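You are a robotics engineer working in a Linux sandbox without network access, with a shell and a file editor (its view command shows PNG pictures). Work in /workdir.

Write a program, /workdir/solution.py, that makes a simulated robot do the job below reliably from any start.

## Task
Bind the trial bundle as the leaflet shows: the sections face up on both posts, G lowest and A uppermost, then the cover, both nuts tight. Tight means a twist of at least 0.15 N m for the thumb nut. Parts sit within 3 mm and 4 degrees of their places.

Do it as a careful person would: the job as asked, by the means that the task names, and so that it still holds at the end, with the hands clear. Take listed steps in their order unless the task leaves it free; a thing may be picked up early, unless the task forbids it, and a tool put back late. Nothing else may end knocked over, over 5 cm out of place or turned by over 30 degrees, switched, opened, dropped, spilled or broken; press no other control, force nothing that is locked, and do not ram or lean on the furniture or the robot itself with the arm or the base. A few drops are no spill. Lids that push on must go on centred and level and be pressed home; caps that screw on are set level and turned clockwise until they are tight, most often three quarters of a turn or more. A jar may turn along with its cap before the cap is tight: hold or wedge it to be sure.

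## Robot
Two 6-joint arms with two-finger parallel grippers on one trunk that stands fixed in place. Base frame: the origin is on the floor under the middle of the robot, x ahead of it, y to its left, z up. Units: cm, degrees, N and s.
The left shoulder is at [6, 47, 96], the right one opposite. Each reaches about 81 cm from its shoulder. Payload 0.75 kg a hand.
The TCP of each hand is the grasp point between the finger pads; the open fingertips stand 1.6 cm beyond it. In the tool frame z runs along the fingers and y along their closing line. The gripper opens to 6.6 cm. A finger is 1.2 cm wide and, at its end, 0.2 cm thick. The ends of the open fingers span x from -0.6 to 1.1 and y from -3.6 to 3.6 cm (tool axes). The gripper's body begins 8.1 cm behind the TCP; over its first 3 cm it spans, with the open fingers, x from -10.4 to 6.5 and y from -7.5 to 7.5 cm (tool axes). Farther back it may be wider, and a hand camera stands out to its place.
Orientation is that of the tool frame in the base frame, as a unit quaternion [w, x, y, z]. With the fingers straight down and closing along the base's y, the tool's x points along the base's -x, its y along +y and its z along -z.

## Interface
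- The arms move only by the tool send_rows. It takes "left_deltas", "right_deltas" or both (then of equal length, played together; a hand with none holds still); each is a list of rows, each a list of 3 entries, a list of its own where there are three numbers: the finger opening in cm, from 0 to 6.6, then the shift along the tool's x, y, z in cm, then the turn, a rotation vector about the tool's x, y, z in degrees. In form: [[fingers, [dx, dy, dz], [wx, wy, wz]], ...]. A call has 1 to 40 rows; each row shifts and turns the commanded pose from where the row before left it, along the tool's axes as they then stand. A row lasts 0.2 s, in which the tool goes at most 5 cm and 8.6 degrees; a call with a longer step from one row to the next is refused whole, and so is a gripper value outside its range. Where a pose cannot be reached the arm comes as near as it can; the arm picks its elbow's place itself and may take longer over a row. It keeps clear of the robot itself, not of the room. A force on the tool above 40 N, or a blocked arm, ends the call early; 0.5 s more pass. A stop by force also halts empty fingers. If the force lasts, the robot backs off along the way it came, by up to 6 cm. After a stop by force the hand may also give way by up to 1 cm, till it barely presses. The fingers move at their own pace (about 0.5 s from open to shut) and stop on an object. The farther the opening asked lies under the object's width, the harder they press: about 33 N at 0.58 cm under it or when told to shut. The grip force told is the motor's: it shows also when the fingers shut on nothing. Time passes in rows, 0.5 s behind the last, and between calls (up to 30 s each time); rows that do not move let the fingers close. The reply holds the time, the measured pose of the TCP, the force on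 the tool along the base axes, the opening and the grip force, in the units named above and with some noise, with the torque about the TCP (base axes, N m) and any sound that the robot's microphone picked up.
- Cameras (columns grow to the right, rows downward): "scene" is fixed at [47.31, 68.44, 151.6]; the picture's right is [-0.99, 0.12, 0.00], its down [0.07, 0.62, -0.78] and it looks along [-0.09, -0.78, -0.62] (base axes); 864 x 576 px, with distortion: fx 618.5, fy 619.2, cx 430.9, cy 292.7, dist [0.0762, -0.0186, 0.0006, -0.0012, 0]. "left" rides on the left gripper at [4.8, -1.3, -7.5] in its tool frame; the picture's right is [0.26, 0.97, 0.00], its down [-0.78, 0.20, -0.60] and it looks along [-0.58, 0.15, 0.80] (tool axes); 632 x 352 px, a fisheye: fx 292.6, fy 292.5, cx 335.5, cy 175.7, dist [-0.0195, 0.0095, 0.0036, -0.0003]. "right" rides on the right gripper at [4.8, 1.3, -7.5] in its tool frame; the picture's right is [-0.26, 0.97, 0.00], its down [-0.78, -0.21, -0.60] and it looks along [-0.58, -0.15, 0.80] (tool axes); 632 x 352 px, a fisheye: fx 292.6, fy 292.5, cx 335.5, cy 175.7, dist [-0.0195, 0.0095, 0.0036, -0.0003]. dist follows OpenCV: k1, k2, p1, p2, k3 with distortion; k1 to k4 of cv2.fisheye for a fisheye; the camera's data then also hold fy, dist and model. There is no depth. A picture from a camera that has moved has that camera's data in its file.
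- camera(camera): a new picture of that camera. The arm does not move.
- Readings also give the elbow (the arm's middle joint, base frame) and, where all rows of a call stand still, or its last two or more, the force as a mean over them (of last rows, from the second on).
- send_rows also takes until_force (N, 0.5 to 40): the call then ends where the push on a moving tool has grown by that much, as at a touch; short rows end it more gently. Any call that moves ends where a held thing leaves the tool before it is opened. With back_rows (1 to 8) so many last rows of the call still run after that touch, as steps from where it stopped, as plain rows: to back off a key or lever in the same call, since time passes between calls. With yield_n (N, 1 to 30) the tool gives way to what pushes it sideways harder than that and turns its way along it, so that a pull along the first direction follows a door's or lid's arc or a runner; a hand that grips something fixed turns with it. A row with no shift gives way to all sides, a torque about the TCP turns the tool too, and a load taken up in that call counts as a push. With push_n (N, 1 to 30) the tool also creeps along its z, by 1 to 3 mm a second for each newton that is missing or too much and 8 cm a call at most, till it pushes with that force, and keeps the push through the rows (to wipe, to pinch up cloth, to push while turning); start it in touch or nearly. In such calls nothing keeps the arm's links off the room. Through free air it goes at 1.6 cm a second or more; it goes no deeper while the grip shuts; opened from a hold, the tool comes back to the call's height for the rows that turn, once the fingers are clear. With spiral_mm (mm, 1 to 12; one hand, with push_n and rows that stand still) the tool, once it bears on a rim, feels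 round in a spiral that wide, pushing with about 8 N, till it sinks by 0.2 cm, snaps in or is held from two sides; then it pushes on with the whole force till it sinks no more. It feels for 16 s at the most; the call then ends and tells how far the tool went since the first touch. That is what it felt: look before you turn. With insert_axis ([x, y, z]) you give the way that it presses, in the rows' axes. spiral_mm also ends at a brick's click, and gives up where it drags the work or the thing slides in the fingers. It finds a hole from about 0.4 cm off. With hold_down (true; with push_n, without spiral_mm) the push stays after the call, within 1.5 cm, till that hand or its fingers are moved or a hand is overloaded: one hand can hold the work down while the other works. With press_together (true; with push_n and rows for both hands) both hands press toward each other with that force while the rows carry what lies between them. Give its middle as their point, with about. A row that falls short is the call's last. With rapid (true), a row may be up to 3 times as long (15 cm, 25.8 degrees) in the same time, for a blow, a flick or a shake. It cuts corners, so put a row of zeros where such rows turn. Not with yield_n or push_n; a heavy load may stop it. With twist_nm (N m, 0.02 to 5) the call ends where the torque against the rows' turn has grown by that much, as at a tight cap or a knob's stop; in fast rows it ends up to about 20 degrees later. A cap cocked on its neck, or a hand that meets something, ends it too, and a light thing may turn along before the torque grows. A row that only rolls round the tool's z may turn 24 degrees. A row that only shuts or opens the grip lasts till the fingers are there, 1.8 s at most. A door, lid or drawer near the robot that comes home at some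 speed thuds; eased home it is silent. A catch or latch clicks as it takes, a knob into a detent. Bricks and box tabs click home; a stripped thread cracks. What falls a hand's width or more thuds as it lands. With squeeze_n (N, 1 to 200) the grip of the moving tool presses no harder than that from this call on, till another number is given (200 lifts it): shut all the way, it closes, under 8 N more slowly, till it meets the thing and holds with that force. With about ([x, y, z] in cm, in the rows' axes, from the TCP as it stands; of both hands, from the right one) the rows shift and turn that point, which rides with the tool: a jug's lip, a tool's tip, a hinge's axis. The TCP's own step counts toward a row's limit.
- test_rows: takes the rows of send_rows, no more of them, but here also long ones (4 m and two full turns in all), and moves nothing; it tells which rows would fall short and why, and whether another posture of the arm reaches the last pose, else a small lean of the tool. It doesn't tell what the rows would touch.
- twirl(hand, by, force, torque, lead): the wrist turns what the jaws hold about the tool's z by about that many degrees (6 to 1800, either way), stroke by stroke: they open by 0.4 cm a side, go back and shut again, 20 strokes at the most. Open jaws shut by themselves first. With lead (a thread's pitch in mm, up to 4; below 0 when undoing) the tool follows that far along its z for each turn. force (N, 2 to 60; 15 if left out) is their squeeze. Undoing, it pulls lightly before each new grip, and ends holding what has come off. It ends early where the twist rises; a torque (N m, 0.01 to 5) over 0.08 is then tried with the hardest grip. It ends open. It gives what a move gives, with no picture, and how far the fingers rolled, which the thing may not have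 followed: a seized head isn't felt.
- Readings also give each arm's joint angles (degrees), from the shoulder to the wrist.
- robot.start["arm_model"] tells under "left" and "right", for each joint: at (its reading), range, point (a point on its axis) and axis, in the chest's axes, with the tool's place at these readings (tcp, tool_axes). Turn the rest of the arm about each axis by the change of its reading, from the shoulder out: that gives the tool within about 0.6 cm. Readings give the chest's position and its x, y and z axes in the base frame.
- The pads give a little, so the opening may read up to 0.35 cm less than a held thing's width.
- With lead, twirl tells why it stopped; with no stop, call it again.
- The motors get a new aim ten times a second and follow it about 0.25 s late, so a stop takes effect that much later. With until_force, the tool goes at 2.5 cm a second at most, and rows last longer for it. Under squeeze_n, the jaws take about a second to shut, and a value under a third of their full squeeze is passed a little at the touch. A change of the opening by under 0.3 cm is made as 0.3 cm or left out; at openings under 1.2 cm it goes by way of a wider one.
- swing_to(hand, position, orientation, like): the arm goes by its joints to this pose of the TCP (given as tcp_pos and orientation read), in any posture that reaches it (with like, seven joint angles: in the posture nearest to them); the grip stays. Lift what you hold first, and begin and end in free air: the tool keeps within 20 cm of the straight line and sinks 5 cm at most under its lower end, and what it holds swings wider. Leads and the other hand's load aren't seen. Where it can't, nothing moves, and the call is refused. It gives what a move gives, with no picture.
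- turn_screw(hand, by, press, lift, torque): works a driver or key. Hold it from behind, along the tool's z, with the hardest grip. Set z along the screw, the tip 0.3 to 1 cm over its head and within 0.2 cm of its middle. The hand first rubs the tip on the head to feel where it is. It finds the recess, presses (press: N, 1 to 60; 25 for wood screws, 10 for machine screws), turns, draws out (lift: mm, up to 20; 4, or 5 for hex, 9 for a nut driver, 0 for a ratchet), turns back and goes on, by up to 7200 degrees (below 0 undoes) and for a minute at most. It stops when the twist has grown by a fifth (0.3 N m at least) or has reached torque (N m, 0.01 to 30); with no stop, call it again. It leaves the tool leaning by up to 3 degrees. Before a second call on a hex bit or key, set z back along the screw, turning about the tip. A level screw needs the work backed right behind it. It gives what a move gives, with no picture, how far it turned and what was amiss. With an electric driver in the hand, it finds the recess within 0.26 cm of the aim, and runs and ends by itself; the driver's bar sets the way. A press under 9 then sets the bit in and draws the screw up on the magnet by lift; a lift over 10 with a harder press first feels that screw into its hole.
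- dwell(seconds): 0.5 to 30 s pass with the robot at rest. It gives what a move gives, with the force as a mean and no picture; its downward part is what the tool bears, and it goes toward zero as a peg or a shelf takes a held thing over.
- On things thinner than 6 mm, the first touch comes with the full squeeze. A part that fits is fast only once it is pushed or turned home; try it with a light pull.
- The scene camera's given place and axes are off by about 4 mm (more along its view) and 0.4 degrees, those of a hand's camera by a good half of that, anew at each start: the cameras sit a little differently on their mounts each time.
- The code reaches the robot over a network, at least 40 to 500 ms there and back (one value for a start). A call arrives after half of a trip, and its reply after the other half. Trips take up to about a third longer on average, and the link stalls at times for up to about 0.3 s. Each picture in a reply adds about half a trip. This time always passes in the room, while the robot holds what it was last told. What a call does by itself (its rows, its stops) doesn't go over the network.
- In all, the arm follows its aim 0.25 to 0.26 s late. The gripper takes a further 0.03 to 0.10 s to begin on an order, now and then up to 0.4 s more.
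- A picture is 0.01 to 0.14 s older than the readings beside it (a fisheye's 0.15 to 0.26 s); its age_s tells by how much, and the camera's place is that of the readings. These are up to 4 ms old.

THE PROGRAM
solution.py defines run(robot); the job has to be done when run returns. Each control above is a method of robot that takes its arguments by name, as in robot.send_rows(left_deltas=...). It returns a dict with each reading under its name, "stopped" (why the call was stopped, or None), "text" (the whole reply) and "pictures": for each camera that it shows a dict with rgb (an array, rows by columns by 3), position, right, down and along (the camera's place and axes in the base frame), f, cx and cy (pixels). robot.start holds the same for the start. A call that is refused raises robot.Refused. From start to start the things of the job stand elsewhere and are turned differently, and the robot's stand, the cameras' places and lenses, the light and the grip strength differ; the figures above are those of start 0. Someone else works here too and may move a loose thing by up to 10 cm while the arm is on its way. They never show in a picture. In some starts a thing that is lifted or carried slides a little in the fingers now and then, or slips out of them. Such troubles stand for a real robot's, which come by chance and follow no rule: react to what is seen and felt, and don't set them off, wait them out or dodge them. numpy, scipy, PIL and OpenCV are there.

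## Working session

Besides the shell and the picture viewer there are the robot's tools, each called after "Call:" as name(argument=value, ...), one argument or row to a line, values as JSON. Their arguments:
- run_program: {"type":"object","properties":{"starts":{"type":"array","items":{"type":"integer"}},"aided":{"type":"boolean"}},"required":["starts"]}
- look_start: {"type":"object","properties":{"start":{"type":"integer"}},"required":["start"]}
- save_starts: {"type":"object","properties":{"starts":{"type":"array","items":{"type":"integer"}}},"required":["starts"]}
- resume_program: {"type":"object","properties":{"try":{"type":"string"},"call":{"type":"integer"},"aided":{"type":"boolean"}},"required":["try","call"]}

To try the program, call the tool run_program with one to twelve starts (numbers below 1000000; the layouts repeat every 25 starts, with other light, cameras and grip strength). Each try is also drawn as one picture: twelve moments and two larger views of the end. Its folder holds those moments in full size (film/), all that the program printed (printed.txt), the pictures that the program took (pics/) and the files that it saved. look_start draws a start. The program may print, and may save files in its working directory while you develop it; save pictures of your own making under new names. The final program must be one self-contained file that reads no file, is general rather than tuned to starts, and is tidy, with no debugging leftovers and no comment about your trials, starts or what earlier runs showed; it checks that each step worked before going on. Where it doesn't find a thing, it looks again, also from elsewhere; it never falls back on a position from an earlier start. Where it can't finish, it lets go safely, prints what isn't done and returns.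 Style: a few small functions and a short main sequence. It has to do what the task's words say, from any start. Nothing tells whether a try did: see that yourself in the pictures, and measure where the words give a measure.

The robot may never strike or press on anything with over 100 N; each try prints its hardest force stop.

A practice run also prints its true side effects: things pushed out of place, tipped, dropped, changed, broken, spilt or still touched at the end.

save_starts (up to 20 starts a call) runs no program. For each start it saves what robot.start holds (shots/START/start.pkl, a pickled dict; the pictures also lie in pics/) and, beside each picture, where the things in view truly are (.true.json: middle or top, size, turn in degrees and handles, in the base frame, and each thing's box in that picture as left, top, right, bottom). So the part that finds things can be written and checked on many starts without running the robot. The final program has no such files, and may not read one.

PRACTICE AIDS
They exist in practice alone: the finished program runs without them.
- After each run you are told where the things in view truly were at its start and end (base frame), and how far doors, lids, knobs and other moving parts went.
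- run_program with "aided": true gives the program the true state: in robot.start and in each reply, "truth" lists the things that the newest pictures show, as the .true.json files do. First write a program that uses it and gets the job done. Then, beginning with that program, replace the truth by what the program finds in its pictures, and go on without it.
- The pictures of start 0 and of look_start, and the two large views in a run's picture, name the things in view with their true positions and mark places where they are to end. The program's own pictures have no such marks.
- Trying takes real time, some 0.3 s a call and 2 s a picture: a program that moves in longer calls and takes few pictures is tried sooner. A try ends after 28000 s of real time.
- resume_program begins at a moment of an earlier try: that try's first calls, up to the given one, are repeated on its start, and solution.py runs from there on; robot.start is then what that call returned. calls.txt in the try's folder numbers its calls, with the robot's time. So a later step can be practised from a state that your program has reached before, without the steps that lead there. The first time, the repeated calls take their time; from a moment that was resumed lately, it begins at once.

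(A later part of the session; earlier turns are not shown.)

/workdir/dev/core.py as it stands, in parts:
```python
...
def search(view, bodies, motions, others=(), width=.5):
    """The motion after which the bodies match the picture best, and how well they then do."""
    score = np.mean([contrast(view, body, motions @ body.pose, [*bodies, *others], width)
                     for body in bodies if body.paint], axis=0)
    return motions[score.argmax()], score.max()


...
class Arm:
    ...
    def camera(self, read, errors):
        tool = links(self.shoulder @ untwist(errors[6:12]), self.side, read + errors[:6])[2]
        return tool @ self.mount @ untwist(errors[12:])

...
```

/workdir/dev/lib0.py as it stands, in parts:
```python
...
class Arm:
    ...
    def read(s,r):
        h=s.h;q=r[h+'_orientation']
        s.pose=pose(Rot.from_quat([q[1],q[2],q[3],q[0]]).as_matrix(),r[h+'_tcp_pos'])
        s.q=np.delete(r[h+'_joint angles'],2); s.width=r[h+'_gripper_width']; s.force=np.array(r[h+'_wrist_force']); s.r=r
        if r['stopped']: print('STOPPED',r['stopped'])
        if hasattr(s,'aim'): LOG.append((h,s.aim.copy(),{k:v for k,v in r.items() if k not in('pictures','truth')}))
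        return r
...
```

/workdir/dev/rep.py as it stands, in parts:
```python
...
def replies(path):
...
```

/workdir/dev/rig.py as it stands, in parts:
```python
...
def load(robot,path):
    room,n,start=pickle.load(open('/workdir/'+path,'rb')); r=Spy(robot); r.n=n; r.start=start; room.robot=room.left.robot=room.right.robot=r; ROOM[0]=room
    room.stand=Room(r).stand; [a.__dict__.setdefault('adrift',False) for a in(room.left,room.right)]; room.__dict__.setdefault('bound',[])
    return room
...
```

Call:
run_program(
  starts=[600,601,602,604,608,609,610,611,613,616,620,621],
  aided=false,
)

```text
start 600: the program ran to its end; ended at 2009 s after 1096 calls; force stops 0; side effects: none; picture: runs/053_start600/film.png
truly, at the start (base frame, cm): costs section middle [42.5, 14.3, 83.5], turned -165.0 degrees; exhibits section middle [57.6, -33.9, 83.5], turned -24.0 degrees; letters section middle [39.7, 24.9, 83.5], turned -165.0 degrees; reports section middle [53.2, -43.9, 83.5], turned -24.0 degrees; statements section middle [43.9, 9.0, 83.5], turned -165.0 degrees; orders section middle [55.4, -38.9, 83.5], turned -24.0 degrees; pleadings section middle [41.1, 19.6, 83.5], turned -165.0 degrees; front cover middle [50.9, -48.9, 83.1], turned -24.0 degrees; thumb nut middle [58.0, -24.9, 74.6], turned -169.0 degrees; thumb nut middle [38.1, -22.7, 74.6], turned 101.0 degrees; paper sorter middle [41.8, 16.9, 76.5], turned -75.0 degrees; paper sorter middle [54.3, -41.4, 76.5], turned -114.0 degrees
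truly, at the end (base frame, cm): costs section middle [52.9, -9.9, 80.4], turned -90.0 degrees; exhibits section middle [52.9, -9.9, 80.9], turned -90.0 degrees; letters section middle [52.9, -9.9, 81.5], turned -90.0 degrees; reports section middle [52.9, -9.8, 82.2], turned -90.0 degrees; statements section middle [52.9, -9.9, 82.8], turned -90.0 degrees; orders section middle [52.9, -9.8, 83.4], turned -90.0 degrees; pleadings section middle [52.9, -9.9, 83.8], turned -90.0 degrees; front cover middle [53.6, -9.8, 84.2], turned -90.0 degrees; thumb nut middle [59.7, -13.9, 84.9], turned 11.0 degrees; thumb nut middle [59.8, -5.9, 84.9], turned 22.0 degrees
The bundle is bound.

start 601: the program ran to its end; ended at 1534 s after 849 calls; force stops 0; side effects: none; picture: runs/053_start601/film.png
truly, at the start (base frame, cm): costs section middle [40.8, 3.5, 83.5], turned -153.0 degrees; exhibits section middle [44.3, -49.7, 83.5], turned -18.0 degrees; letters section middle [35.9, 13.3, 83.5], turned -153.0 degrees; reports section middle [40.9, -60.2, 83.5], turned -18.0 degrees; statements section middle [43.3, -1.4, 83.5], turned -153.0 degrees; orders section middle [42.6, -55.0, 83.5], turned -18.0 degrees; pleadings section middle [38.4, 8.4, 83.5], turned -153.0 degrees; front cover middle [39.2, -65.5, 83.1], turned -18.0 degrees; thumb nut middle [38.7, -16.4, 74.6], turned -33.0 degrees; thumb nut middle [37.8, -30.5, 74.6], turned -178.0 degrees; paper sorter middle [39.6, 5.9, 76.5], turned -63.0 degrees; back board middle [48.5, -25.0, 82.7], turned -90.0 degrees
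truly, at the end (base frame, cm): costs section middle [47.9, -25.0, 80.5], turned -89.0 degrees; exhibits section middle [47.9, -25.0, 81.0], turned -89.0 degrees; letters section middle [47.9, -24.9, 81.6], turned -90.0 degrees; reports section middle [47.8, -24.9, 82.2], turned -90.0 degrees; statements section middle [47.9, -24.9, 82.8], turned -90.0 degrees; orders section middle [47.9, -25.0, 83.4], turned -90.0 degrees; pleadings section middle [47.8, -25.0, 83.8], turned -90.0 degrees; front cover middle [48.6, -25.0, 84.2], turned -90.0 degrees; thumb nut middle [42.5, -20.9, 74.6], turned -32.0 degrees; thumb nut middle [54.8, -29.0, 84.9], turned -169.0 degrees
Stopped, as a nut is not found. Not in place: a nut.

start 602: the program ran to its end; ended at 1788 s after 930 calls; force stops 0; side effects: none; picture: runs/053_start602/film.png
truly, at the start (base frame, cm): costs section middle [45.7, 8.5, 83.5], turned -164.0 degrees; exhibits section middle [41.9, -36.2, 83.5], turned -11.0 degrees; letters section middle [42.6, 19.1, 83.5], turned -164.0 degrees; reports section middle [39.7, -47.0, 83.5], turned -11.0 degrees; statements section middle [47.2, 3.2, 83.5], turned -164.0 degrees; orders section middle [40.8, -41.6, 83.5], turned -11.0 degrees; pleadings section middle [44.2, 13.8, 83.5], turned -164.0 degrees; front cover middle [38.6, -52.4, 83.1], turned -11.0 degrees; thumb nut middle [40.4, -6.1, 74.6], turned -70.0 degrees; thumb nut middle [40.5, -21.3, 74.6], turned -74.0 degrees; back board middle [53.5, -20.0, 82.7], turned -90.0 degrees; paper sorter middle [44.9, 11.2, 76.5], turned -74.0 degrees; paper sorter middle [40.3, -44.3, 76.5], turned -101.0 degrees
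truly, at the end (base frame, cm): costs section middle [52.7, -20.0, 80.5], turned -90.0 degrees; exhibits section middle [52.8, -20.0, 80.9], turned -91.0 degrees; letters section middle [52.8, -20.0, 81.5], turned -90.0 degrees; reports section middle [52.8, -20.0, 82.2], turned -90.0 degrees; statements section middle [52.8, -20.0, 82.8], turned -90.0 degrees; orders section middle [52.8, -20.0, 83.4], turned -90.0 degrees; pleadings section middle [52.8, -20.0, 83.8], turned -90.0 degrees; front cover middle [53.5, -19.9, 84.2], turned -91.0 degrees; thumb nut middle [59.7, -24.0, 84.9], turned -90.0 degrees; thumb nut middle [59.7, -16.0, 84.9], turned 167.0 degrees
The bundle is bound.

start 604: the program ran to its end; ended at 1537 s after 772 calls; force stops 1, the hardest at 40 N; side effects: none; picture: runs/053_start604/film.png
truly, at the start (base frame, cm): costs section middle [44.4, 4.7, 83.5], turned -145.0 degrees; exhibits section middle [52.2, -45.3, 83.5], turned -35.0 degrees; letters section middle [38.1, 13.7, 83.5], turned -145.0 degrees; reports section middle [45.9, -54.3, 83.5], turned -35.0 degrees; statements section middle [47.6, 0.2, 83.5], turned -145.0 degrees; orders section middle [49.1, -49.8, 83.5], turned -35.0 degrees; pleadings section middle [41.3, 9.2, 83.5], turned -145.0 degrees; front cover middle [42.7, -58.8, 83.1], turned -35.0 degrees; thumb nut middle [31.6, -11.5, 74.6], turned -71.0 degrees; thumb nut middle [29.5, -24.7, 74.6], turned 165.0 degrees; paper sorter middle [47.5, -52.0, 76.5], turned -125.0 degrees; paper sorter middle [42.8, 7.0, 76.5], turned -55.0 degrees
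truly, at the end (base frame, cm): costs section middle [43.7, -20.2, 81.0], turned -86.0 degrees; exhibits section middle [43.7, -20.2, 81.5], turned -86.0 degrees; letters section middle [43.6, -20.1, 82.1], turned -87.0 degrees; reports section middle [43.6, -20.1, 82.7], turned -87.0 degrees; statements section middle [43.6, -20.2, 83.3], turned -86.0 degrees; orders section middle [43.5, -20.1, 83.9], turned -86.0 degrees; pleadings section middle [43.5, -20.1, 84.3], turned -86.0 degrees; front cover middle [44.2, -20.1, 84.7], turned -86.0 degrees; thumb nut middle [50.5, -23.7, 85.9], turned -109.0 degrees; thumb nut middle [50.0, -15.7, 86.4], turned -173.0 degrees
Stopped, as the right arm was stopped on its way: stopped in row 2 (right hand): the force on the tool passed its limit at 40 N (the readings are from after the stop); the commanded pose is now the measured one. Not in place: a nut.

start 608: the program ran to its end; ended at 1853 s after 1106 calls; force stops 0; side effects: none; picture: runs/053_start608/film.png
truly, at the start (base frame, cm): costs section middle [47.2, 11.7, 83.5], turned 178.0 degrees; exhibits section middle [42.2, -37.3, 83.5], turned -10.0 degrees; letters section middle [47.7, 22.7, 83.5], turned 178.0 degrees; reports section middle [40.4, -48.1, 83.5], turned -10.0 degrees; statements section middle [47.0, 6.2, 83.5], turned 178.0 degrees; orders section middle [41.3, -42.7, 83.5], turned -10.0 degrees; pleadings section middle [47.4, 17.2, 83.5], turned 178.0 degrees; front cover middle [39.4, -53.5, 83.1], turned -10.0 degrees; thumb nut middle [36.1, -18.1, 74.6], turned -93.0 degrees; thumb nut middle [31.8, -4.4, 74.6], turned -78.0 degrees; back board middle [48.5, -15.0, 82.7], turned -90.0 degrees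; paper sorter middle [47.3, 14.4, 76.5], turned -92.0 degrees; paper sorter middle [40.8, -45.4, 76.5], turned -100.0 degrees
truly, at the end (base frame, cm): costs section middle [47.8, -14.9, 80.4], turned -91.0 degrees; exhibits section middle [47.7, -15.0, 80.9], turned -91.0 degrees; letters section middle [47.8, -15.0, 81.5], turned -90.0 degrees; reports section middle [47.8, -15.0, 82.2], turned -90.0 degrees; statements section middle [47.8, -14.9, 82.8], turned -90.0 degrees; orders section middle [47.9, -14.9, 83.4], turned -91.0 degrees; pleadings section middle [47.8, -14.9, 83.8], turned -91.0 degrees; front cover middle [48.5, -14.9, 84.2], turned -91.0 degrees; thumb nut middle [54.7, -11.0, 84.9], turned 91.0 degrees; thumb nut middle [54.7, -19.0, 84.9], turned -65.0 degrees
The bundle is bound.

start 609: the program ran to its end; ended at 1926 s after 1018 calls; force stops 0; side effects: none; picture: runs/053_start609/film.png
truly, at the start (base frame, cm): costs section middle [47.9, 8.9, 83.5], turned -179.0 degrees; exhibits section middle [40.8, -41.9, 83.5], turned -7.0 degrees; letters section middle [47.8, 19.9, 83.5], turned -179.0 degrees; reports section middle [39.5, -52.8, 83.5], turned -7.0 degrees; statements section middle [48.0, 3.4, 83.5], turned -179.0 degrees; orders section middle [40.2, -47.4, 83.5], turned -7.0 degrees; pleadings section middle [47.8, 14.4, 83.5], turned -179.0 degrees; front cover middle [38.9, -58.3, 83.1], turned -7.0 degrees; thumb nut middle [57.7, -2.6, 74.6], turned 10.0 degrees; thumb nut middle [34.7, -23.2, 74.6], turned 83.0 degrees; back board middle [53.5, -20.0, 82.7], turned -90.0 degrees; paper sorter middle [47.9, 11.7, 76.5], turned -89.0 degrees
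truly, at the end (base frame, cm): costs section middle [52.8, -19.9, 80.5], turned -90.0 degrees; exhibits section middle [52.9, -19.8, 80.9], turned -90.0 degrees; letters section middle [52.9, -20.0, 81.5], turned -90.0 degrees; reports section middle [52.8, -20.0, 82.2], turned -90.0 degrees; statements section middle [52.8, -20.0, 82.8], turned -90.0 degrees; orders section middle [52.9, -20.0, 83.4], turned -90.0 degrees; pleadings section middle [52.9, -19.9, 83.8], turned -90.0 degrees; front cover middle [53.6, -19.8, 84.2], turned -91.0 degrees; thumb nut middle [59.8, -15.9, 84.9], turned 6.0 degrees; thumb nut middle [59.7, -23.9, 84.9], turned -126.0 degrees
The bundle is bound.

start 610: the program ran to its end; ended at 1887 s after 837 calls; force stops 0; side effects: none; picture: runs/053_start610/film.png
truly, at the start (base frame, cm): costs section middle [48.8, 8.7, 83.5], turned 175.0 degrees; exhibits section middle [47.8, -44.9, 83.5], turned -31.0 degrees; letters section middle [49.8, 19.7, 83.5], turned 175.0 degrees; reports section middle [42.1, -54.3, 83.5], turned -31.0 degrees; statements section middle [48.4, 3.3, 83.5], turned 175.0 degrees; orders section middle [45.0, -49.6, 83.5], turned -31.0 degrees; pleadings section middle [49.3, 14.2, 83.5], turned 175.0 degrees; front cover middle [39.2, -59.0, 83.1], turned -31.0 degrees; thumb nut middle [30.7, -10.5, 74.6], turned -147.0 degrees; thumb nut middle [50.6, -36.4, 74.6], turned 178.0 degrees; paper sorter middle [43.5, -52.0, 76.5], turned -121.0 degrees; paper sorter middle [49.1, 11.5, 76.5], turned -95.0 degrees
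truly, at the end (base frame, cm): costs section middle [42.8, -19.9, 80.5], turned -90.0 degrees; exhibits section middle [42.8, -19.9, 81.0], turned -90.0 degrees; letters section middle [42.9, -19.9, 81.5], turned -90.0 degrees; reports section middle [42.8, -19.9, 82.2], turned -90.0 degrees; statements section middle [42.9, -20.0, 82.8], turned -90.0 degrees; orders section middle [42.9, -20.0, 83.4], turned -89.0 degrees; pleadings section middle [42.9, -20.0, 83.8], turned -89.0 degrees; front cover middle [43.6, -20.0, 84.2], turned -89.0 degrees; thumb nut middle [49.8, -23.9, 84.9], turned -171.0 degrees; thumb nut middle [49.8, -15.9, 84.9], turned 20.0 degrees
The bundle is bound.

start 611: the program ran to its end; ended at 1901 s after 952 calls; force stops 0; side effects: none; picture: runs/053_start611/film.png
truly, at the start (base frame, cm): costs section middle [41.9, 3.9, 83.5], turned -178.0 degrees; exhibits section middle [58.3, -42.7, 83.5], turned 19.0 degrees; letters section middle [41.5, 14.9, 83.5], turned -178.0 degrees; reports section middle [61.8, -53.2, 83.5], turned 19.0 degrees; statements section middle [42.2, -1.6, 83.5], turned -178.0 degrees; orders section middle [60.0, -48.0, 83.5], turned 19.0 degrees; pleadings section middle [41.7, 9.4, 83.5], turned -178.0 degrees; front cover middle [63.5, -58.4, 83.1], turned 19.0 degrees; thumb nut middle [43.2, -14.7, 74.6], turned -59.0 degrees; thumb nut middle [43.7, -7.2, 74.6], turned 62.0 degrees; paper sorter middle [41.8, 6.6, 76.5], turned -88.0 degrees
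truly, at the end (base frame, cm): costs section middle [52.9, -20.0, 80.4], turned -90.0 degrees; exhibits section middle [52.9, -19.9, 80.9], turned -90.0 degrees; letters section middle [52.9, -20.0, 81.5], turned -90.0 degrees; reports section middle [52.9, -19.9, 82.2], turned -90.0 degrees; statements section middle [52.9, -20.0, 82.8], turned -90.0 degrees; orders section middle [52.9, -19.8, 83.4], turned -91.0 degrees; pleadings section middle [52.9, -19.9, 83.8], turned -90.0 degrees; front cover middle [53.6, -19.9, 84.2], turned -90.0 degrees; thumb nut middle [59.8, -16.0, 84.9], turned 161.0 degrees; thumb nut middle [59.7, -24.0, 84.9], turned -160.0 degrees
The bundle is bound.

start 613: the program ran to its end; ended at 1742 s after 989 calls; force stops 0; side effects: none; picture: runs/053_start613/film.png
truly, at the start (base frame, cm): costs section middle [39.6, 18.1, 83.5], turned 154.0 degrees; exhibits section middle [52.2, -34.0, 83.5], turned 6.0 degrees; letters section middle [44.4, 28.0, 83.5], turned 154.0 degrees; reports section middle [53.3, -45.0, 83.5], turned 6.0 degrees; statements section middle [37.2, 13.2, 83.5], turned 154.0 degrees; orders section middle [52.8, -39.5, 83.5], turned 6.0 degrees; pleadings section middle [42.0, 23.1, 83.5], turned 154.0 degrees; front cover middle [53.9, -50.4, 83.1], turned 6.0 degrees; thumb nut middle [33.4, -7.8, 74.6], turned -97.0 degrees; thumb nut middle [36.0, -22.8, 74.6], turned -71.0 degrees; back board middle [48.5, -10.0, 82.7], turned -90.0 degrees; paper sorter middle [40.8, 20.6, 76.5], turned -116.0 degrees
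truly, at the end (base frame, cm): costs section middle [48.0, -10.1, 80.5], turned -90.0 degrees; exhibits section middle [47.9, -9.9, 80.9], turned -90.0 degrees; letters section middle [47.9, -9.9, 81.5], turned -90.0 degrees; reports section middle [47.9, -10.0, 82.2], turned -90.0 degrees; statements section middle [47.9, -10.0, 82.8], turned -90.0 degrees; orders section middle [47.9, -9.9, 83.4], turned -91.0 degrees; pleadings section middle [47.9, -10.1, 83.8], turned -90.0 degrees; front cover middle [48.6, -9.9, 84.2], turned -91.0 degrees; thumb nut middle [54.8, -14.0, 84.9], turned -139.0 degrees; thumb nut middle [54.8, -6.0, 84.9], turned -150.0 degrees
The bundle is bound.

start 616: the program ran to its end; ended at 1592 s after 863 calls; force stops 0; side effects: none; picture: runs/053_start616/film.png
truly, at the start (base frame, cm): costs section middle [48.8, 8.5, 83.5], turned -165.0 degrees; exhibits section middle [52.8, -44.0, 83.5], turned -5.0 degrees; letters section middle [45.9, 19.1, 83.5], turned -165.0 degrees; reports section middle [51.8, -55.0, 83.5], turned -5.0 degrees; statements section middle [50.2, 3.2, 83.5], turned -165.0 degrees; orders section middle [52.3, -49.5, 83.5], turned -5.0 degrees; pleadings section middle [47.3, 13.8, 83.5], turned -165.0 degrees; front cover middle [51.3, -60.5, 83.1], turned -5.0 degrees; thumb nut middle [26.9, -19.9, 74.6], turned -21.0 degrees; thumb nut middle [29.8, -9.1, 74.6], turned -149.0 degrees; paper sorter middle [52.1, -52.3, 76.5], turned -95.0 degrees
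truly, at the end (base frame, cm): costs section middle [42.8, -20.0, 80.5], turned -90.0 degrees; exhibits section middle [42.8, -20.0, 81.0], turned -90.0 degrees; letters section middle [42.8, -20.0, 81.5], turned -90.0 degrees; reports section middle [42.7, -19.9, 82.2], turned -90.0 degrees; statements section middle [42.8, -19.9, 82.8], turned -90.0 degrees; orders section middle [42.8, -19.9, 83.4], turned -90.0 degrees; pleadings section middle [42.8, -19.9, 83.8], turned -91.0 degrees; front cover middle [43.6, -20.0, 84.2], turned -90.0 degrees; thumb nut middle [49.7, -16.0, 84.9], turned -58.0 degrees; thumb nut middle [49.7, -24.0, 84.9], turned 152.0 degrees
The bundle is bound.

start 620: the program ran to its end; ended at 1696 s after 849 calls; force stops 0; side effects: none; picture: runs/053_start620/film.png
truly, at the start (base frame, cm): costs section middle [37.3, 13.5, 83.5], turned -176.0 degrees; exhibits section middle [42.6, -38.9, 83.5], turned 21.0 degrees; letters section middle [36.6, 24.4, 83.5], turned -176.0 degrees; reports section middle [46.5, -49.2, 83.5], turned 21.0 degrees; statements section middle [37.6, 8.0, 83.5], turned -176.0 degrees; orders section middle [44.5, -44.1, 83.5], turned 21.0 degrees; pleadings section middle [36.9, 18.9, 83.5], turned -176.0 degrees; front cover middle [48.4, -54.4, 83.1], turned 21.0 degrees; thumb nut middle [23.7, -11.1, 74.6], turned 84.0 degrees; thumb nut middle [37.7, -31.5, 74.6], turned -2.0 degrees; paper sorter middle [45.5, -46.7, 76.5], turned -69.0 degrees; paper sorter middle [37.1, 16.2, 76.5], turned -86.0 degrees
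truly, at the end (base frame, cm): costs section middle [37.7, -15.0, 80.5], turned -90.0 degrees; exhibits section middle [37.7, -15.0, 81.0], turned -90.0 degrees; letters section middle [37.7, -15.0, 81.5], turned -90.0 degrees; reports section middle [37.7, -15.0, 82.2], turned -90.0 degrees; statements section middle [37.7, -14.9, 82.8], turned -90.0 degrees; orders section middle [37.7, -15.0, 83.4], turned -90.0 degrees; pleadings section middle [37.7, -15.1, 83.8], turned -90.0 degrees; front cover middle [38.4, -14.9, 84.2], turned -90.0 degrees; thumb nut middle [44.6, -19.0, 84.9], turned -146.0 degrees; thumb nut middle [44.6, -11.0, 84.9], turned -166.0 degrees
The bundle is bound.

start 621: the program ran to its end; ended at 1684 s after 882 calls; force stops 0; side effects: none; picture: runs/053_start621/film.png
truly, at the start (base frame, cm): costs section middle [43.9, 8.8, 83.5], turned 173.0 degrees; exhibits section middle [51.8, -44.3, 83.5], turned -13.0 degrees; letters section middle [45.2, 19.7, 83.5], turned 173.0 degrees; reports section middle [49.4, -55.0, 83.5], turned -13.0 degrees; statements section middle [43.3, 3.3, 83.5], turned 173.0 degrees; orders section middle [50.6, -49.7, 83.5], turned -13.0 degrees; pleadings section middle [44.6, 14.2, 83.5], turned 173.0 degrees; front cover middle [48.2, -60.4, 83.1], turned -13.0 degrees; thumb nut middle [31.3, -14.4, 74.6], turned 172.0 degrees; thumb nut middle [51.7, -35.6, 74.6], turned -94.0 degrees; paper sorter middle [44.3, 11.5, 76.5], turned -97.0 degrees; paper sorter middle [50.0, -52.4, 76.5], turned -103.0 degrees; back board middle [43.5, -20.0, 82.7], turned -90.0 degrees
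truly, at the end (base frame, cm): costs section middle [42.8, -20.0, 80.5], turned -90.0 degrees; exhibits section middle [42.8, -20.0, 81.0], turned -90.0 degrees; letters section middle [42.8, -20.0, 81.5], turned -90.0 degrees; reports section middle [42.9, -20.0, 82.2], turned -90.0 degrees; statements section middle [42.8, -20.0, 82.8], turned -90.0 degrees; orders section middle [42.9, -20.0, 83.4], turned -90.0 degrees; pleadings section middle [42.9, -19.9, 83.8], turned -90.0 degrees; front cover middle [43.6, -20.0, 84.2], turned -90.0 degrees; thumb nut middle [49.7, -24.0, 84.9], turned 129.0 degrees; thumb nut middle [49.8, -16.0, 84.9], turned 88.0 degrees
The bundle is bound.
```

```bash
cd /workdir; ls runs/053_start604 runs/053_start604/pics | tr '\n' ' ' | cut -c1-2200; tail -62 runs/053_start604/calls.txt | cut -c1-170
```

```text
runs/053_start604: calls.txt film film.png pics printed.txt solution.py  runs/053_start604/pics: 000_left.json 000_left.png 000_right.json 000_right.png 000_scene.json 000_scene.png 011_scene.json 011_scene.png 016_left.json 016_left.png 021_left.json 021_left.png 027_left.json 027_left.png 035_right.json 035_right.png 040_right.json 040_right.png 045_right.json 045_right.png 050_right.json 050_right.png 056_right.json 056_right.png 064_left.json 064_left.png 072_right.json 072_right.png 093_left.json 093_left.png 097_left.json 097_left.png 110_left.json 110_left.png 113_left.json 113_left.png 124_left.json 124_left.png 127_left.json 127_left.png 140_left.json 140_left.png 143_left.json 143_left.png 147_left.json 147_left.png 153_left.json 153_left.png 161_right.json 161_right.png 179_left.json 179_left.png 184_left.json 184_left.png 193_left.json 193_left.png 197_left.json 197_left.png 200_left.json 200_left.png 206_left.json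 206_left.png 214_left.json 214_left.png 234_right.json 234_right.png 255_left.json 255_left.png 259_left.json 259_left.png 269_left.json 269_left.png 272_left.json 272_left.png 279_left.json 279_left.png 283_left.json 283_left.png 286_left.json 286_left.png 292_left.json 292_left.png 300_right.json 300_right.png 317_left.json 317_left.png 321_left.json 321_left.png 328_left.json 328_left.png 331_left.json 331_left.png 341_left.json 341_left.png 348_left.json 348_left.png 351_left.json 351_left.png 357_left.json 357_left.png 360_left.json 360_left.png 363_left.json 363_left.png 369_left.json 369_left.png 377_right.json 377_right.png 393_left.json 393_left.png 397_left.json 397_left.png 408_left.json 408_left.png 420_left.json 420_left.png 423_left.json 423_left.png 434_left.json 434_left.png 437_left.json 437_left.png 441_left.json 441_left.png 447_left.json 447_left.png 454_right.json 454_right.png 471_left.json 471_left.png 475_left.json 475_left.png 480_left.json 480_left.png 484_left.json 484_left.png 487_left.json 487_left.png 493_left.json 493_left.png 500_left.json 500_left.png 519_right.json 519_right.png 539_left.json 539_left.png 543_left.json 543_left.png 550_left.json 550_left.png 553_left.json 553_left.png 560_left.json 560_lef
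711 1405.3 s swing_to
712 1408.6 s send_rows
713 1409.8 s dwell
714 1410.1 s camera
715 1415.0 s swing_to
716 1423.9 s send_rows
717 1425.3 s send_rows
718 1426.5 s dwell
719 1426.9 s camera
720 1430.5 s swing_to
721 1431.8 s send_rows
722 1434.0 s send_rows
723 1435.7 s send_rows
724 1436.9 s send_rows
725 1438.5 s send_rows
726 1439.5 s swing_to
727 1443.7 s send_rows
728 1444.9 s send_rows
729 1446.2 s dwell
730 1446.5 s camera
731 1448.4 s swing_to
732 1449.7 s send_rows
733 1451.5 s send_rows
734 1452.7 s send_rows
735 1454.3 s send_rows
736 1455.5 s send_rows
737 1457.1 s send_rows
738 1459.1 s send_rows
739 1474.6 s send_rows
740 1475.9 s dwell
741 1476.2 s camera
742 1478.3 s send_rows
743 1479.3 s swing_to
744 1480.7 s send_rows
745 1482.1 s send_rows
746 1483.5 s dwell
747 1483.9 s camera
748 1486.5 s swing_to
749 1487.8 s send_rows
750 1489.4 s send_rows
751 1490.6 s send_rows
752 1492.0 s send_rows
753 1493.2 s send_rows
754 1494.6 s send_rows
755 1495.8 s send_rows
756 1497.4 s send_rows
757 1499.2 s send_rows
758 1516.2 s send_rows
759 1517.5 s dwell
760 1517.8 s camera
761 1520.0 s send_rows
762 1521.1 s swing_to
763 1522.7 s send_rows
764 1524.4 s send_rows
765 1525.6 s send_rows
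766 1526.8 s send_rows
767 1528.2 s send_rows
768 1529.2 s swing_to
769 1533.0 s send_rows
770 1534.4 s send_rows
771 1535.4 s swing_to
772 1536.7 s send_rows
```

View /workdir/runs/053_start604/film.png

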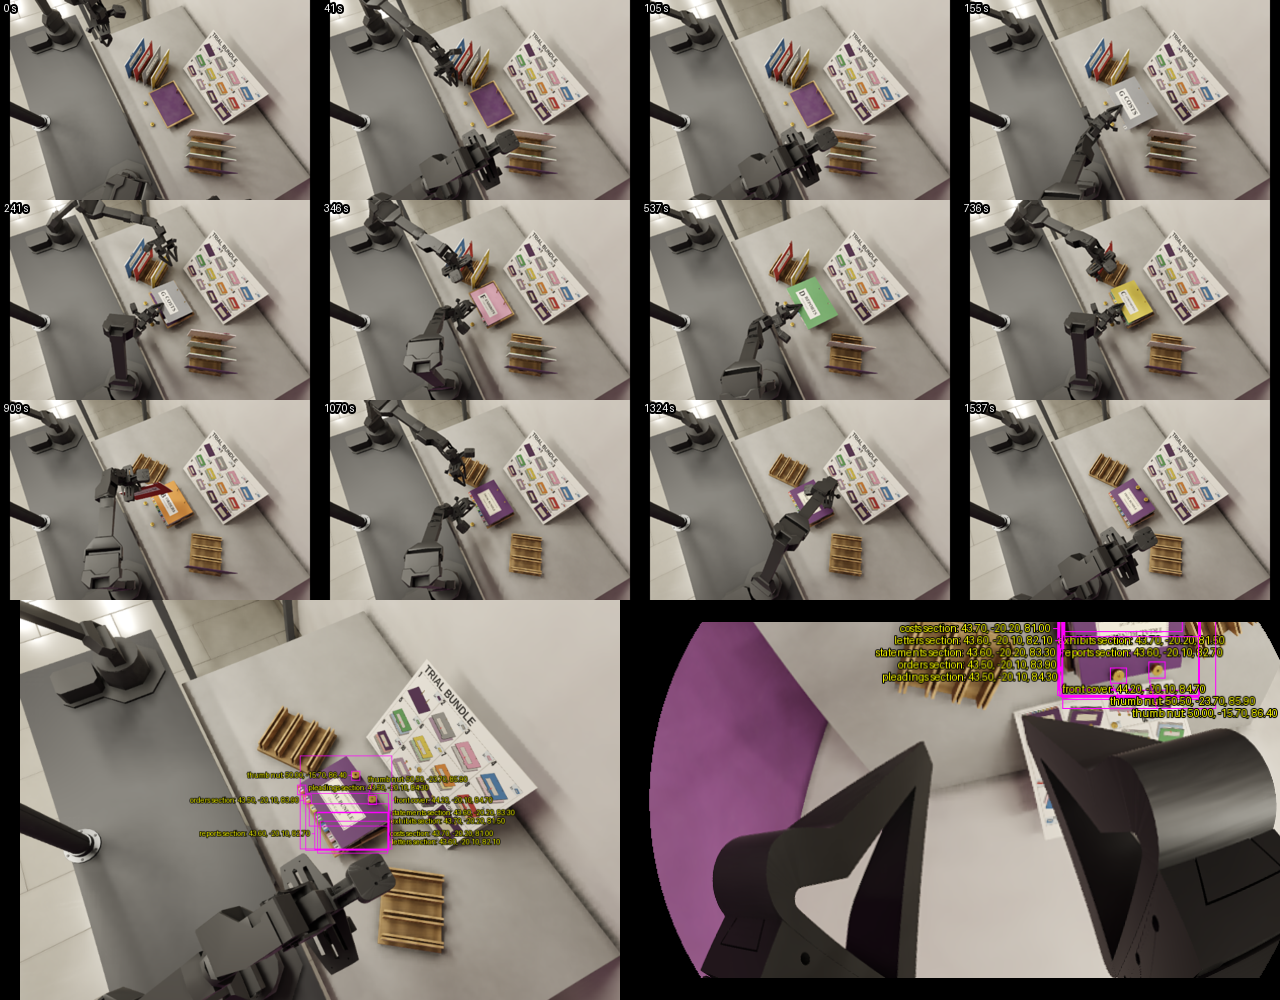

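```bash
cd /workdir; cat dev/mont.py | head -20; python3 dev/mont.py view/a.png 2 1.2 0 runs/053_start604/pics/{730,741,747,760}_right.png; for n in 730 741 747 760; do python3 -c "
import json; d=json.load(open('runs/053_start604/pics/${n}_right.json')); print(d['position'],d['along'])"; done
```

```text
import sys, cv2, numpy as np
def mont(files,out,cols=2,scale=1.0,rot=False,label=True):
    ims=[]
    for f in files:
        im=cv2.imread(f) if isinstance(f,str) else f
        if rot: im=im[::-1,::-1].copy()
        if scale!=1: im=cv2.resize(im,None,fx=scale,fy=scale,interpolation=cv2.INTER_CUBIC if scale>1 else cv2.INTER_AREA)
        if isinstance(f,str) and label: cv2.putText(im,f.split('/')[-1],(5,18),0,0.55,(0,255,255),1)
        ims.append(im)
    H=max(i.shape[0] for i in ims); W=max(i.shape[1] for i in ims)
    ims=[cv2.copyMakeBorder(i,0,H-i.shape[0],0,W-i.shape[1],0) for i in ims]
    while len(ims)%cols: ims.append(np.zeros_like(ims[0]))
    cv2.imwrite(out,np.vstack([np.hstack(ims[i:i+cols]) for i in range(0,len(ims),cols)]))
if __name__=='__main__':
    mont(sys.argv[5:],sys.argv[1],int(sys.argv[2]),float(sys.argv[3]),sys.argv[4]=='1')[ WARN:0@0.007] global loadsave.cpp:275 findDecoder imread_('runs/053_start604/pics/730_right.png'): can't open/read file: check file path/integrity
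Traceback (most recent call last):
  File "/workdir/dev/mont.py", line 15, in <module>
    mont(sys.argv[5:],sys.argv[1],int(sys.argv[2]),float(sys.argv[3]),sys.argv[4]=='1')
    ~~~~^^^^^^^^^^^^^^^^^^^^^^^^^^^^^^^^^^^^^^^^^^^^^^^^^^^^^^^^^^^^^^^^^^^^^^^^^^^^^^^
  File "/workdir/dev/mont.py", line 7, in mont
    if scale!=1: im=cv2.resize(im,None,fx=scale,fy=scale,interpolation=cv2.INTER_CUBIC if scale>1 else cv2.INTER_AREA)
                    ~~~~~~~~~~^^^^^^^^^^^^^^^^^^^^^^^^^^^^^^^^^^^^^^^^^^^^^^^^^^^^^^^^^^^^^^^^^^^^^^^^^^^^^^^^^^^^^^^^
cv2.error: OpenCV(4.12.0) /io/opencv/modules/imgproc/src/resize.cpp:4208: error: (-215:Assertion failed) !ssize.empty() in function 'resize'

Traceback (most recent call last):
  File "<string>", line 2, in <module>
    import json; d=json.load(open('runs/053_start604/pics/730_right.json')); print(d['position'],d['along'])
                             ~~~~^^^^^^^^^^^^^^^^^^^^^^^^^^^^^^^^^^^^^^^^^
FileNotFoundError: [Errno 2] No such file or directory: 'runs/053_start604/pics/730_right.json'
Traceback (most recent call last):
  File "<string>", line 2, in <module>
    import json; d=json.load(open('runs/053_start604/pics/741_right.json')); print(d['position'],d['along'])
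                             ~~~~^^^^^^^^^^^^^^^^^^^^^^^^^^^^^^^^^^^^^^^^^
FileNotFoundError: [Errno 2] No such file or directory: 'runs/053_start604/pics/741_right.json'
Traceback (most recent call last):
  File "<string>", line 2, in <module>
    import json; d=json.load(open('runs/053_start604/pics/747_right.json')); print(d['position'],d['along'])
                             ~~~~^^^^^^^^^^^^^^^^^^^^^^^^^^^^^^^^^^^^^^^^^
FileNotFoundError: [Errno 2] No such file or directory: 'runs/053_start604/pics/747_right.json'
Traceback (most recent call last):
  File "<string>", line 2, in <module>
    import json; d=json.load(open('runs/053_start604/pics/760_right.json')); print(d['position'],d['along'])
                             ~~~~^^^^^^^^^^^^^^^^^^^^^^^^^^^^^^^^^^^^^^^^^
FileNotFoundError: [Errno 2] No such file or directory: 'runs/053_start604/pics/760_right.json'
```

View /workdir/view/a.png

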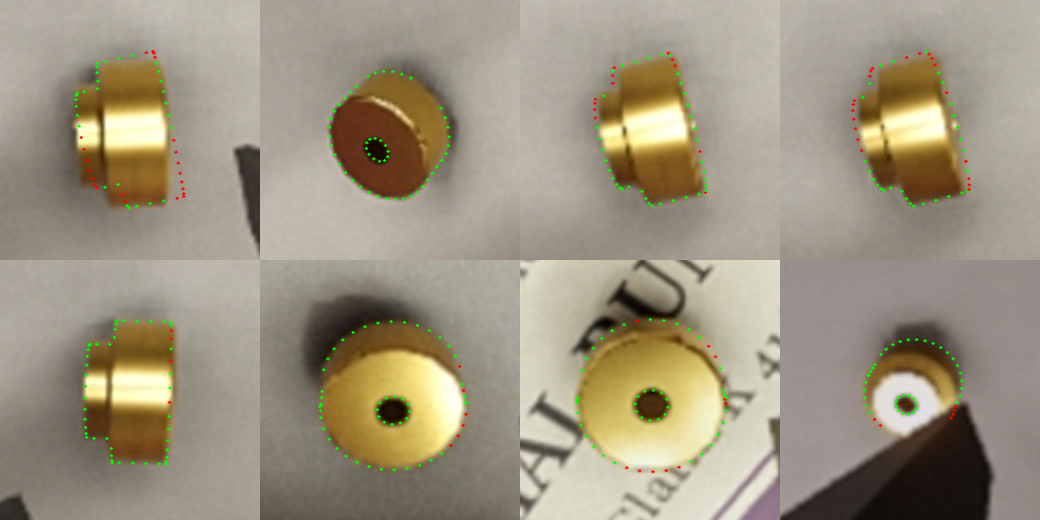

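```bash
cd /workdir; F=$(ls runs/053_start604/pics/*_right.png | tail -4); echo $F; python3 dev/mont.py view/a.png 2 1.2 0 $F; for n in $F; do python3 -c "
import json; d=json.load(open('${n%.png}.json')); print(d['position'],d['along'])"; done
```

```text
runs/053_start604/pics/789_right.png runs/053_start604/pics/801_right.png runs/053_start604/pics/807_right.png runs/053_start604/pics/820_right.png
[44.87, -17.39, 95.2] [0.6393, 0.2205, -0.7367]
[44.22, -17.99, 92.8] [0.6693, 0.2342, -0.7052]
[44.73, -17.63, 94.48] [0.6535, 0.2187, -0.7247]
[45.32, -17.87, 94.49] [0.6275, 0.2244, -0.7456]
```

View /workdir/view/a.png

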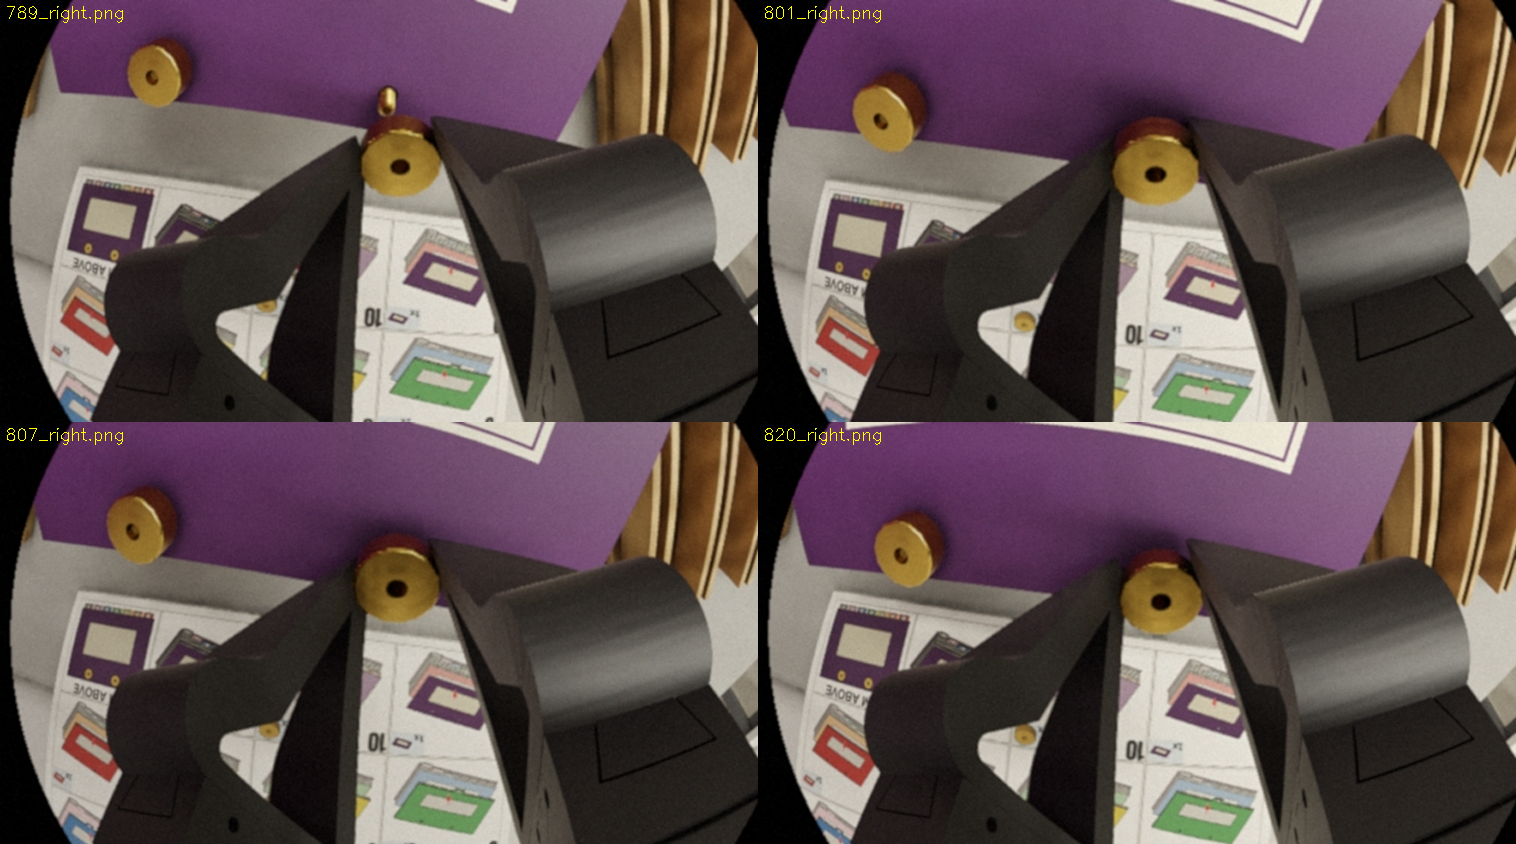

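```bash
cd /workdir; cat dev/se1.py | head -30; cat > dev/se3.py <<'E'
import sys,re,glob,numpy as np
R=[]
for d in sorted(sum((glob.glob(f'/workdir/runs/{r}_start*') for r in sys.argv[1:]),[])):
    L=open(d+'/log.txt').read().split('\n'); B={int(b[1:].split()[0]):b for b in re.split(r'\n(?=#\d+ )',open(d+'/replies.txt').read())}
    for i,l in enumerate(L):
        if ' seat ' in l:
            n=int(l.split()[0]); off=np.array(re.search(r'\[(.*?)\]',l)[1].split(),float); T=re.findall(r'T\[.*?\]\[(.*?),.*?t(\d+)',l)
            met=re.search(r'\[(.*?)\]',L[i-1])[1].split(); on=any(84.65<float(z)<84.95 and int(t)%180<3 for z,t in T)
            post=[x for x in L[:i] if ' post ' in x][-1]; rub=B[n-2]
            R.append((on,off[2],f"{d[14:]} {n} z{off[2]:.2f} lat{np.hypot(*off[:2]):.2f} met{'/'.join(met)} {T} post {' '.join(post.split()[2:])[:60]} rub {re.search(r'first touch: *(\[.*?\])',rub)[1] if 'first touch' in rub else '-'}",int(met[0])/max(1,int(met[1]))))
on=[r for r in R if r[0]]; print(len(R),len(on),np.percentile([r[1] for r in on],[0,5,50,95,100]),np.percentile([r[3] for r in on],[0,5,25,50]))
for r in sorted(on,key=lambda r:-r[1])[:5]+sorted(on,key=lambda r:r[3])[:5]: print('ON ',r[2])
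for r in R:
    if not r[0]: print('OFF',r[2])
E
python3 dev/se3.py 041 048 049 050 052 | cut -c1-200
```

```text
import re,glob,sys,numpy as np
N=0
for d in sorted(sum((glob.glob(f'/workdir/runs/{r}_start*') for r in sys.argv[1:]),[])):
    try: L=open(d+'/log.txt').read().split('\n')
    except: continue
    Q=open(d+'/quiet.txt').read().split('\n')[:-1]
    for i,l in enumerate(L):
        if ' seat ' in l:
            N+=1;n=int(l.split()[0])
            off=np.array(re.search(r'\[(.*?)\]',l)[1].split(),float)
            if np.hypot(*off[:2])>.3 or off[2]>-.5:
                rub=[k for k in L[max(0,i-4):i] if 'RUB' in k]
                post=[k for k in L[max(0,i-6):i] if ' post ' in k]
                nxt=[k for k in L[i+1:i+5] if ' nut ' in k][:1]
                st=[q.split('settle')[1] for q in Q if n-12<int(q.split()[0])<n]
                f=lambda s:re.sub(r'\s+',' ',s)
                print(d[14:],n,off,f(' '.join(re.findall(r'T\[.*',l)))[-40:],'| rub',[f(r)[-22:] for r in rub][-1:],'| set',len(st),f(st[-1]),'| next',[f(k)[-22:] for k in nxt])
print(N)
126 107 [-1.65  -1.037 -0.85  -0.683 -0.61 ] [0.54054054 0.68788462 0.86038961 0.91666667]
ON  049_start501 461 z-0.61 lat0.39 met31/41 [('84.8', '0')] post 1 [94 98 28 37 0 0] [ 0.06 -0.53 0.22] rub [-0.62, -0.02, -0.72]
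ON  041_start51 502 z-0.65 lat0.28 met34/40 [('84.8', '0')] post 1 [ 81 102 30 38 0 0] [-0.03 -0.54 0.16] rub [-0.15, 0.16, -0.13]
ON  041_start53 688 z-0.65 lat0.12 met33/34 [('84.8', '0')] post 1 [51 58 17 19 0 0] [ 0.21 -0.01 0.11] rub [0.09, 0.2, -0.13]
ON  049_start500 705 z-0.66 lat0.29 met38/44 [('84.8', '0')] post 1 [63 68 16 19 0 0] [0.1 0.1 0.2] rub [-0.37, -0.24, -0.68]
ON  048_start301 712 z-0.67 lat0.06 met30/33 [('84.8', '0')] post 1 [51 65 15 19 0 0] [ 0.29 -0.44 0.08] rub [-0.17, -0.07, -0.62]
ON  048_start319 480 z-1.65 lat0.12 met20/37 [('84.8', '0')] post 1 [60 83 16 18 0 0] [-0.08 -0.25 0.12] rub [0.03, 0.02, -0.84]
ON  049_start508 477 z-1.05 lat0.33 met25/40 [('84.8', '0')] post 3 [54 79 14 18 0 0] [-0.08 -0.24 0.03] rub [0.02, 0.0, -0.65]
ON  048_start320 680 z-0.92 lat0.21 met21/32 [('84.8', '180')] post 1 [56 67 18 19 0 0] [-0.03 0.09 0.08] rub [-0.21, -0.33, -0.73]
ON  052_start553 772 z-1.03 lat0.47 met27/41 [('84.8', '0')] post 1 [53 56 18 19 0 0] [0. 0.01 0.03] rub [0.45, 0.29, -0.65]
ON  041_start50 452 z-1.11 lat0.76 met27/40 [('84.8', '0')] post 1 [67 91 26 28 0 0] [-0.08 -0.17 0.19] rub [0.52, 0.3, -0.7]
OFF 041_start51 488 z-1.11 lat1.33 met31/37 [('84.4', '2')] post 1 [ 94 103 35 38 0 0] [ 0.02 -0.48 0.17] rub [0.36, 0.61, -1.11]
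OFF 041_start59 537 z-0.69 lat0.16 met33/40 [('84.4', '24')] post 1 [58 85 18 19 0 0] [ 0.08 -0.32 0.16] rub [-0.07, 0.03, -0.65]
OFF 048_start301 549 z-1.15 lat1.41 met29/30 [('84.2', '8')] post 1 [ 94 104 30 38 0 0] [ 0.12 -0.55 0.25] rub [0.66, 0.62, -1.02]
OFF 048_start301 694 z-0.88 lat1.04 met28/30 [('84.3', '2')] post 4 [45 60 15 19 0 0] [ 0.45 -0.3 0.05] rub [0.21, 1.19, -1.15]
OFF 048_start310 457 z-0.39 lat0.71 met17/21 [('83.8', '43')] post 9 [38 83 6 18 0 0] [ 0.57 -0.44 -0.09] rub [0.49, -0.34, -0.41]
OFF 048_start310 475 z-0.42 lat1.05 met13/18 [('85.2', '7')] post 9 [ 88 120 24 37 0 0] [ 0.16 -0.54 0.18] rub [-0.13, 0.87, -0.29]
OFF 048_start310 489 z-0.25 lat0.99 met15/20 [('85.2', '7')] post 9 [ 88 117 27 37 0 0] [ 0.17 -0.39 0.2 ] rub [-0.06, 0.96, 0.0]
OFF 049_start500 691 z-0.06 lat0.55 met38/44 [('85.3', '2')] post 3 [48 60 17 19 0 0] [0.02 0.02 0.26] rub [0.31, -0.13, -0.1]
OFF 049_start511 692 z-0.93 lat1.46 met25/34 [('84.0', '26'), ('84.3', '0')] post 1 [53 64 15 19 0 0] [0.06 0.01 0.13] rub [-0.31, -0.68, -0.28]
OFF 049_start511 710 z-1.15 lat4.81 met27/34 [('84.3', '2')] post 9 [27 94 3 11 0 0] [0.14 0.19 0.21] rub [-0.15, 0.09, 0.01]
OFF 049_start511 728 z-1.08 lat4.91 met27/35 [('84.3', '1'), ('84.3', '0')] post 7 [72 97 12 12 0 0] [-0.1 -0.05 0.07] rub [0.17, 0.1, 0.01]
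OFF 049_start519 628 z-0.40 lat0.83 met35/41 [('84.8', '8')] post 9 [45 56 12 19 0 0] [ 0.11 -0.04 0.02] rub [0.44, 0.41, -0.57]
OFF 050_start526 541 z-0.25 lat0.86 met28/38 [('84.9', '5')] post 3 [94 97 30 37 0 0] [-0.1 -0.76 0.15] rub [0.23, 0.83, -0.59]
OFF 050_start526 560 z-0.91 lat0.92 met15/23 [('84.1', '16')] post 9 [18 99 9 19 0 0] [ 0.13 -0.72 0.25] rub [0.48, 0.45, -0.99]
OFF 050_start526 575 z-0.65 lat0.97 met23/25 [('84.2', '24')] post 9 [69 77 12 19 0 0] [-0.31 -0.63 0.21] rub [0.51, 0.56, -0.72]
OFF 050_start526 804 z-0.38 lat0.68 met31/36 [('84.8', '4')] post 9 [14 63 11 19 0 0] [ 0.38 -0.52 0.09] rub [0.24, 0.57, -0.51]
OFF 050_start544 584 z-0.52 lat0.08 met30/34 [('84.5', '18')] post 1 [57 79 17 18 0 0] [-0.17 -0.36 0.09] rub [-0.06, 0.11, -0.64]
OFF 052_start550 819 z-0.57 lat0.39 met26/30 [('84.7', '6')] post 2 [55 63 15 19 0 0] [0.21 0.01 0.01] rub [-0.1, -0.06, -0.59]
OFF 052_start567 532 z-1.15 lat0.72 met18/36 [('84.2', '43')] post 1 [55 75 17 18 0 0] [-0.13 -0.37 0.19] rub [-0.57, -0.69, -1.0]
```

Call:
save_starts(
  starts=[604,601],
)

```text
shots/604: start.pkl, pics/000_scene.true.json, pics/000_right.true.json, pics/000_left.true.json
shots/601: start.pkl, pics/000_scene.true.json, pics/000_right.true.json, pics/000_left.true.json
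```

```bash
cd /workdir; cat > solution.py <<'E'
import numpy as np
from scipy.spatial.transform import Rotation
def show(robot,tag,r):
    T=robot.camera(camera='right').get('truth') or []
    print(tag,r['right_tcp_pos'],r['right_wrist_force'],r['right_gripper_width'],r['right_grasp_force'],(r.get('stopped') or '')[:70],[(t['name'][:5],t['centre'],t['tilt']) for t in T if t['name'][:5] in('front','thumb')])
def run(robot):
    r=robot.dwell(seconds=.5); show(robot,'start',r)
    w,*q=r['right_orientation']; up=Rotation.from_quat([*q,w]).as_matrix()[2]
    r=robot.swing_to(hand='right',position=(np.array(r['right_tcp_pos'])+[0,0,.9]).tolist(),orientation=r['right_orientation']); show(robot,'sync',r)
    r=robot.send_rows(right_deltas=[[0,[0,0,0],[0,0,0]]]*3,squeeze_n=1); show(robot,'weak',r)
    for i in range(4):
        r=robot.send_rows(right_deltas=[[0,(.2*up).tolist(),[0,0,0]]]*4); show(robot,'up',r)
    r=robot.send_rows(right_deltas=[[0,[0,0,0],[0,0,0]]]*3,squeeze_n=200); show(robot,'hard',r)
E
```

```text
(no output)
```

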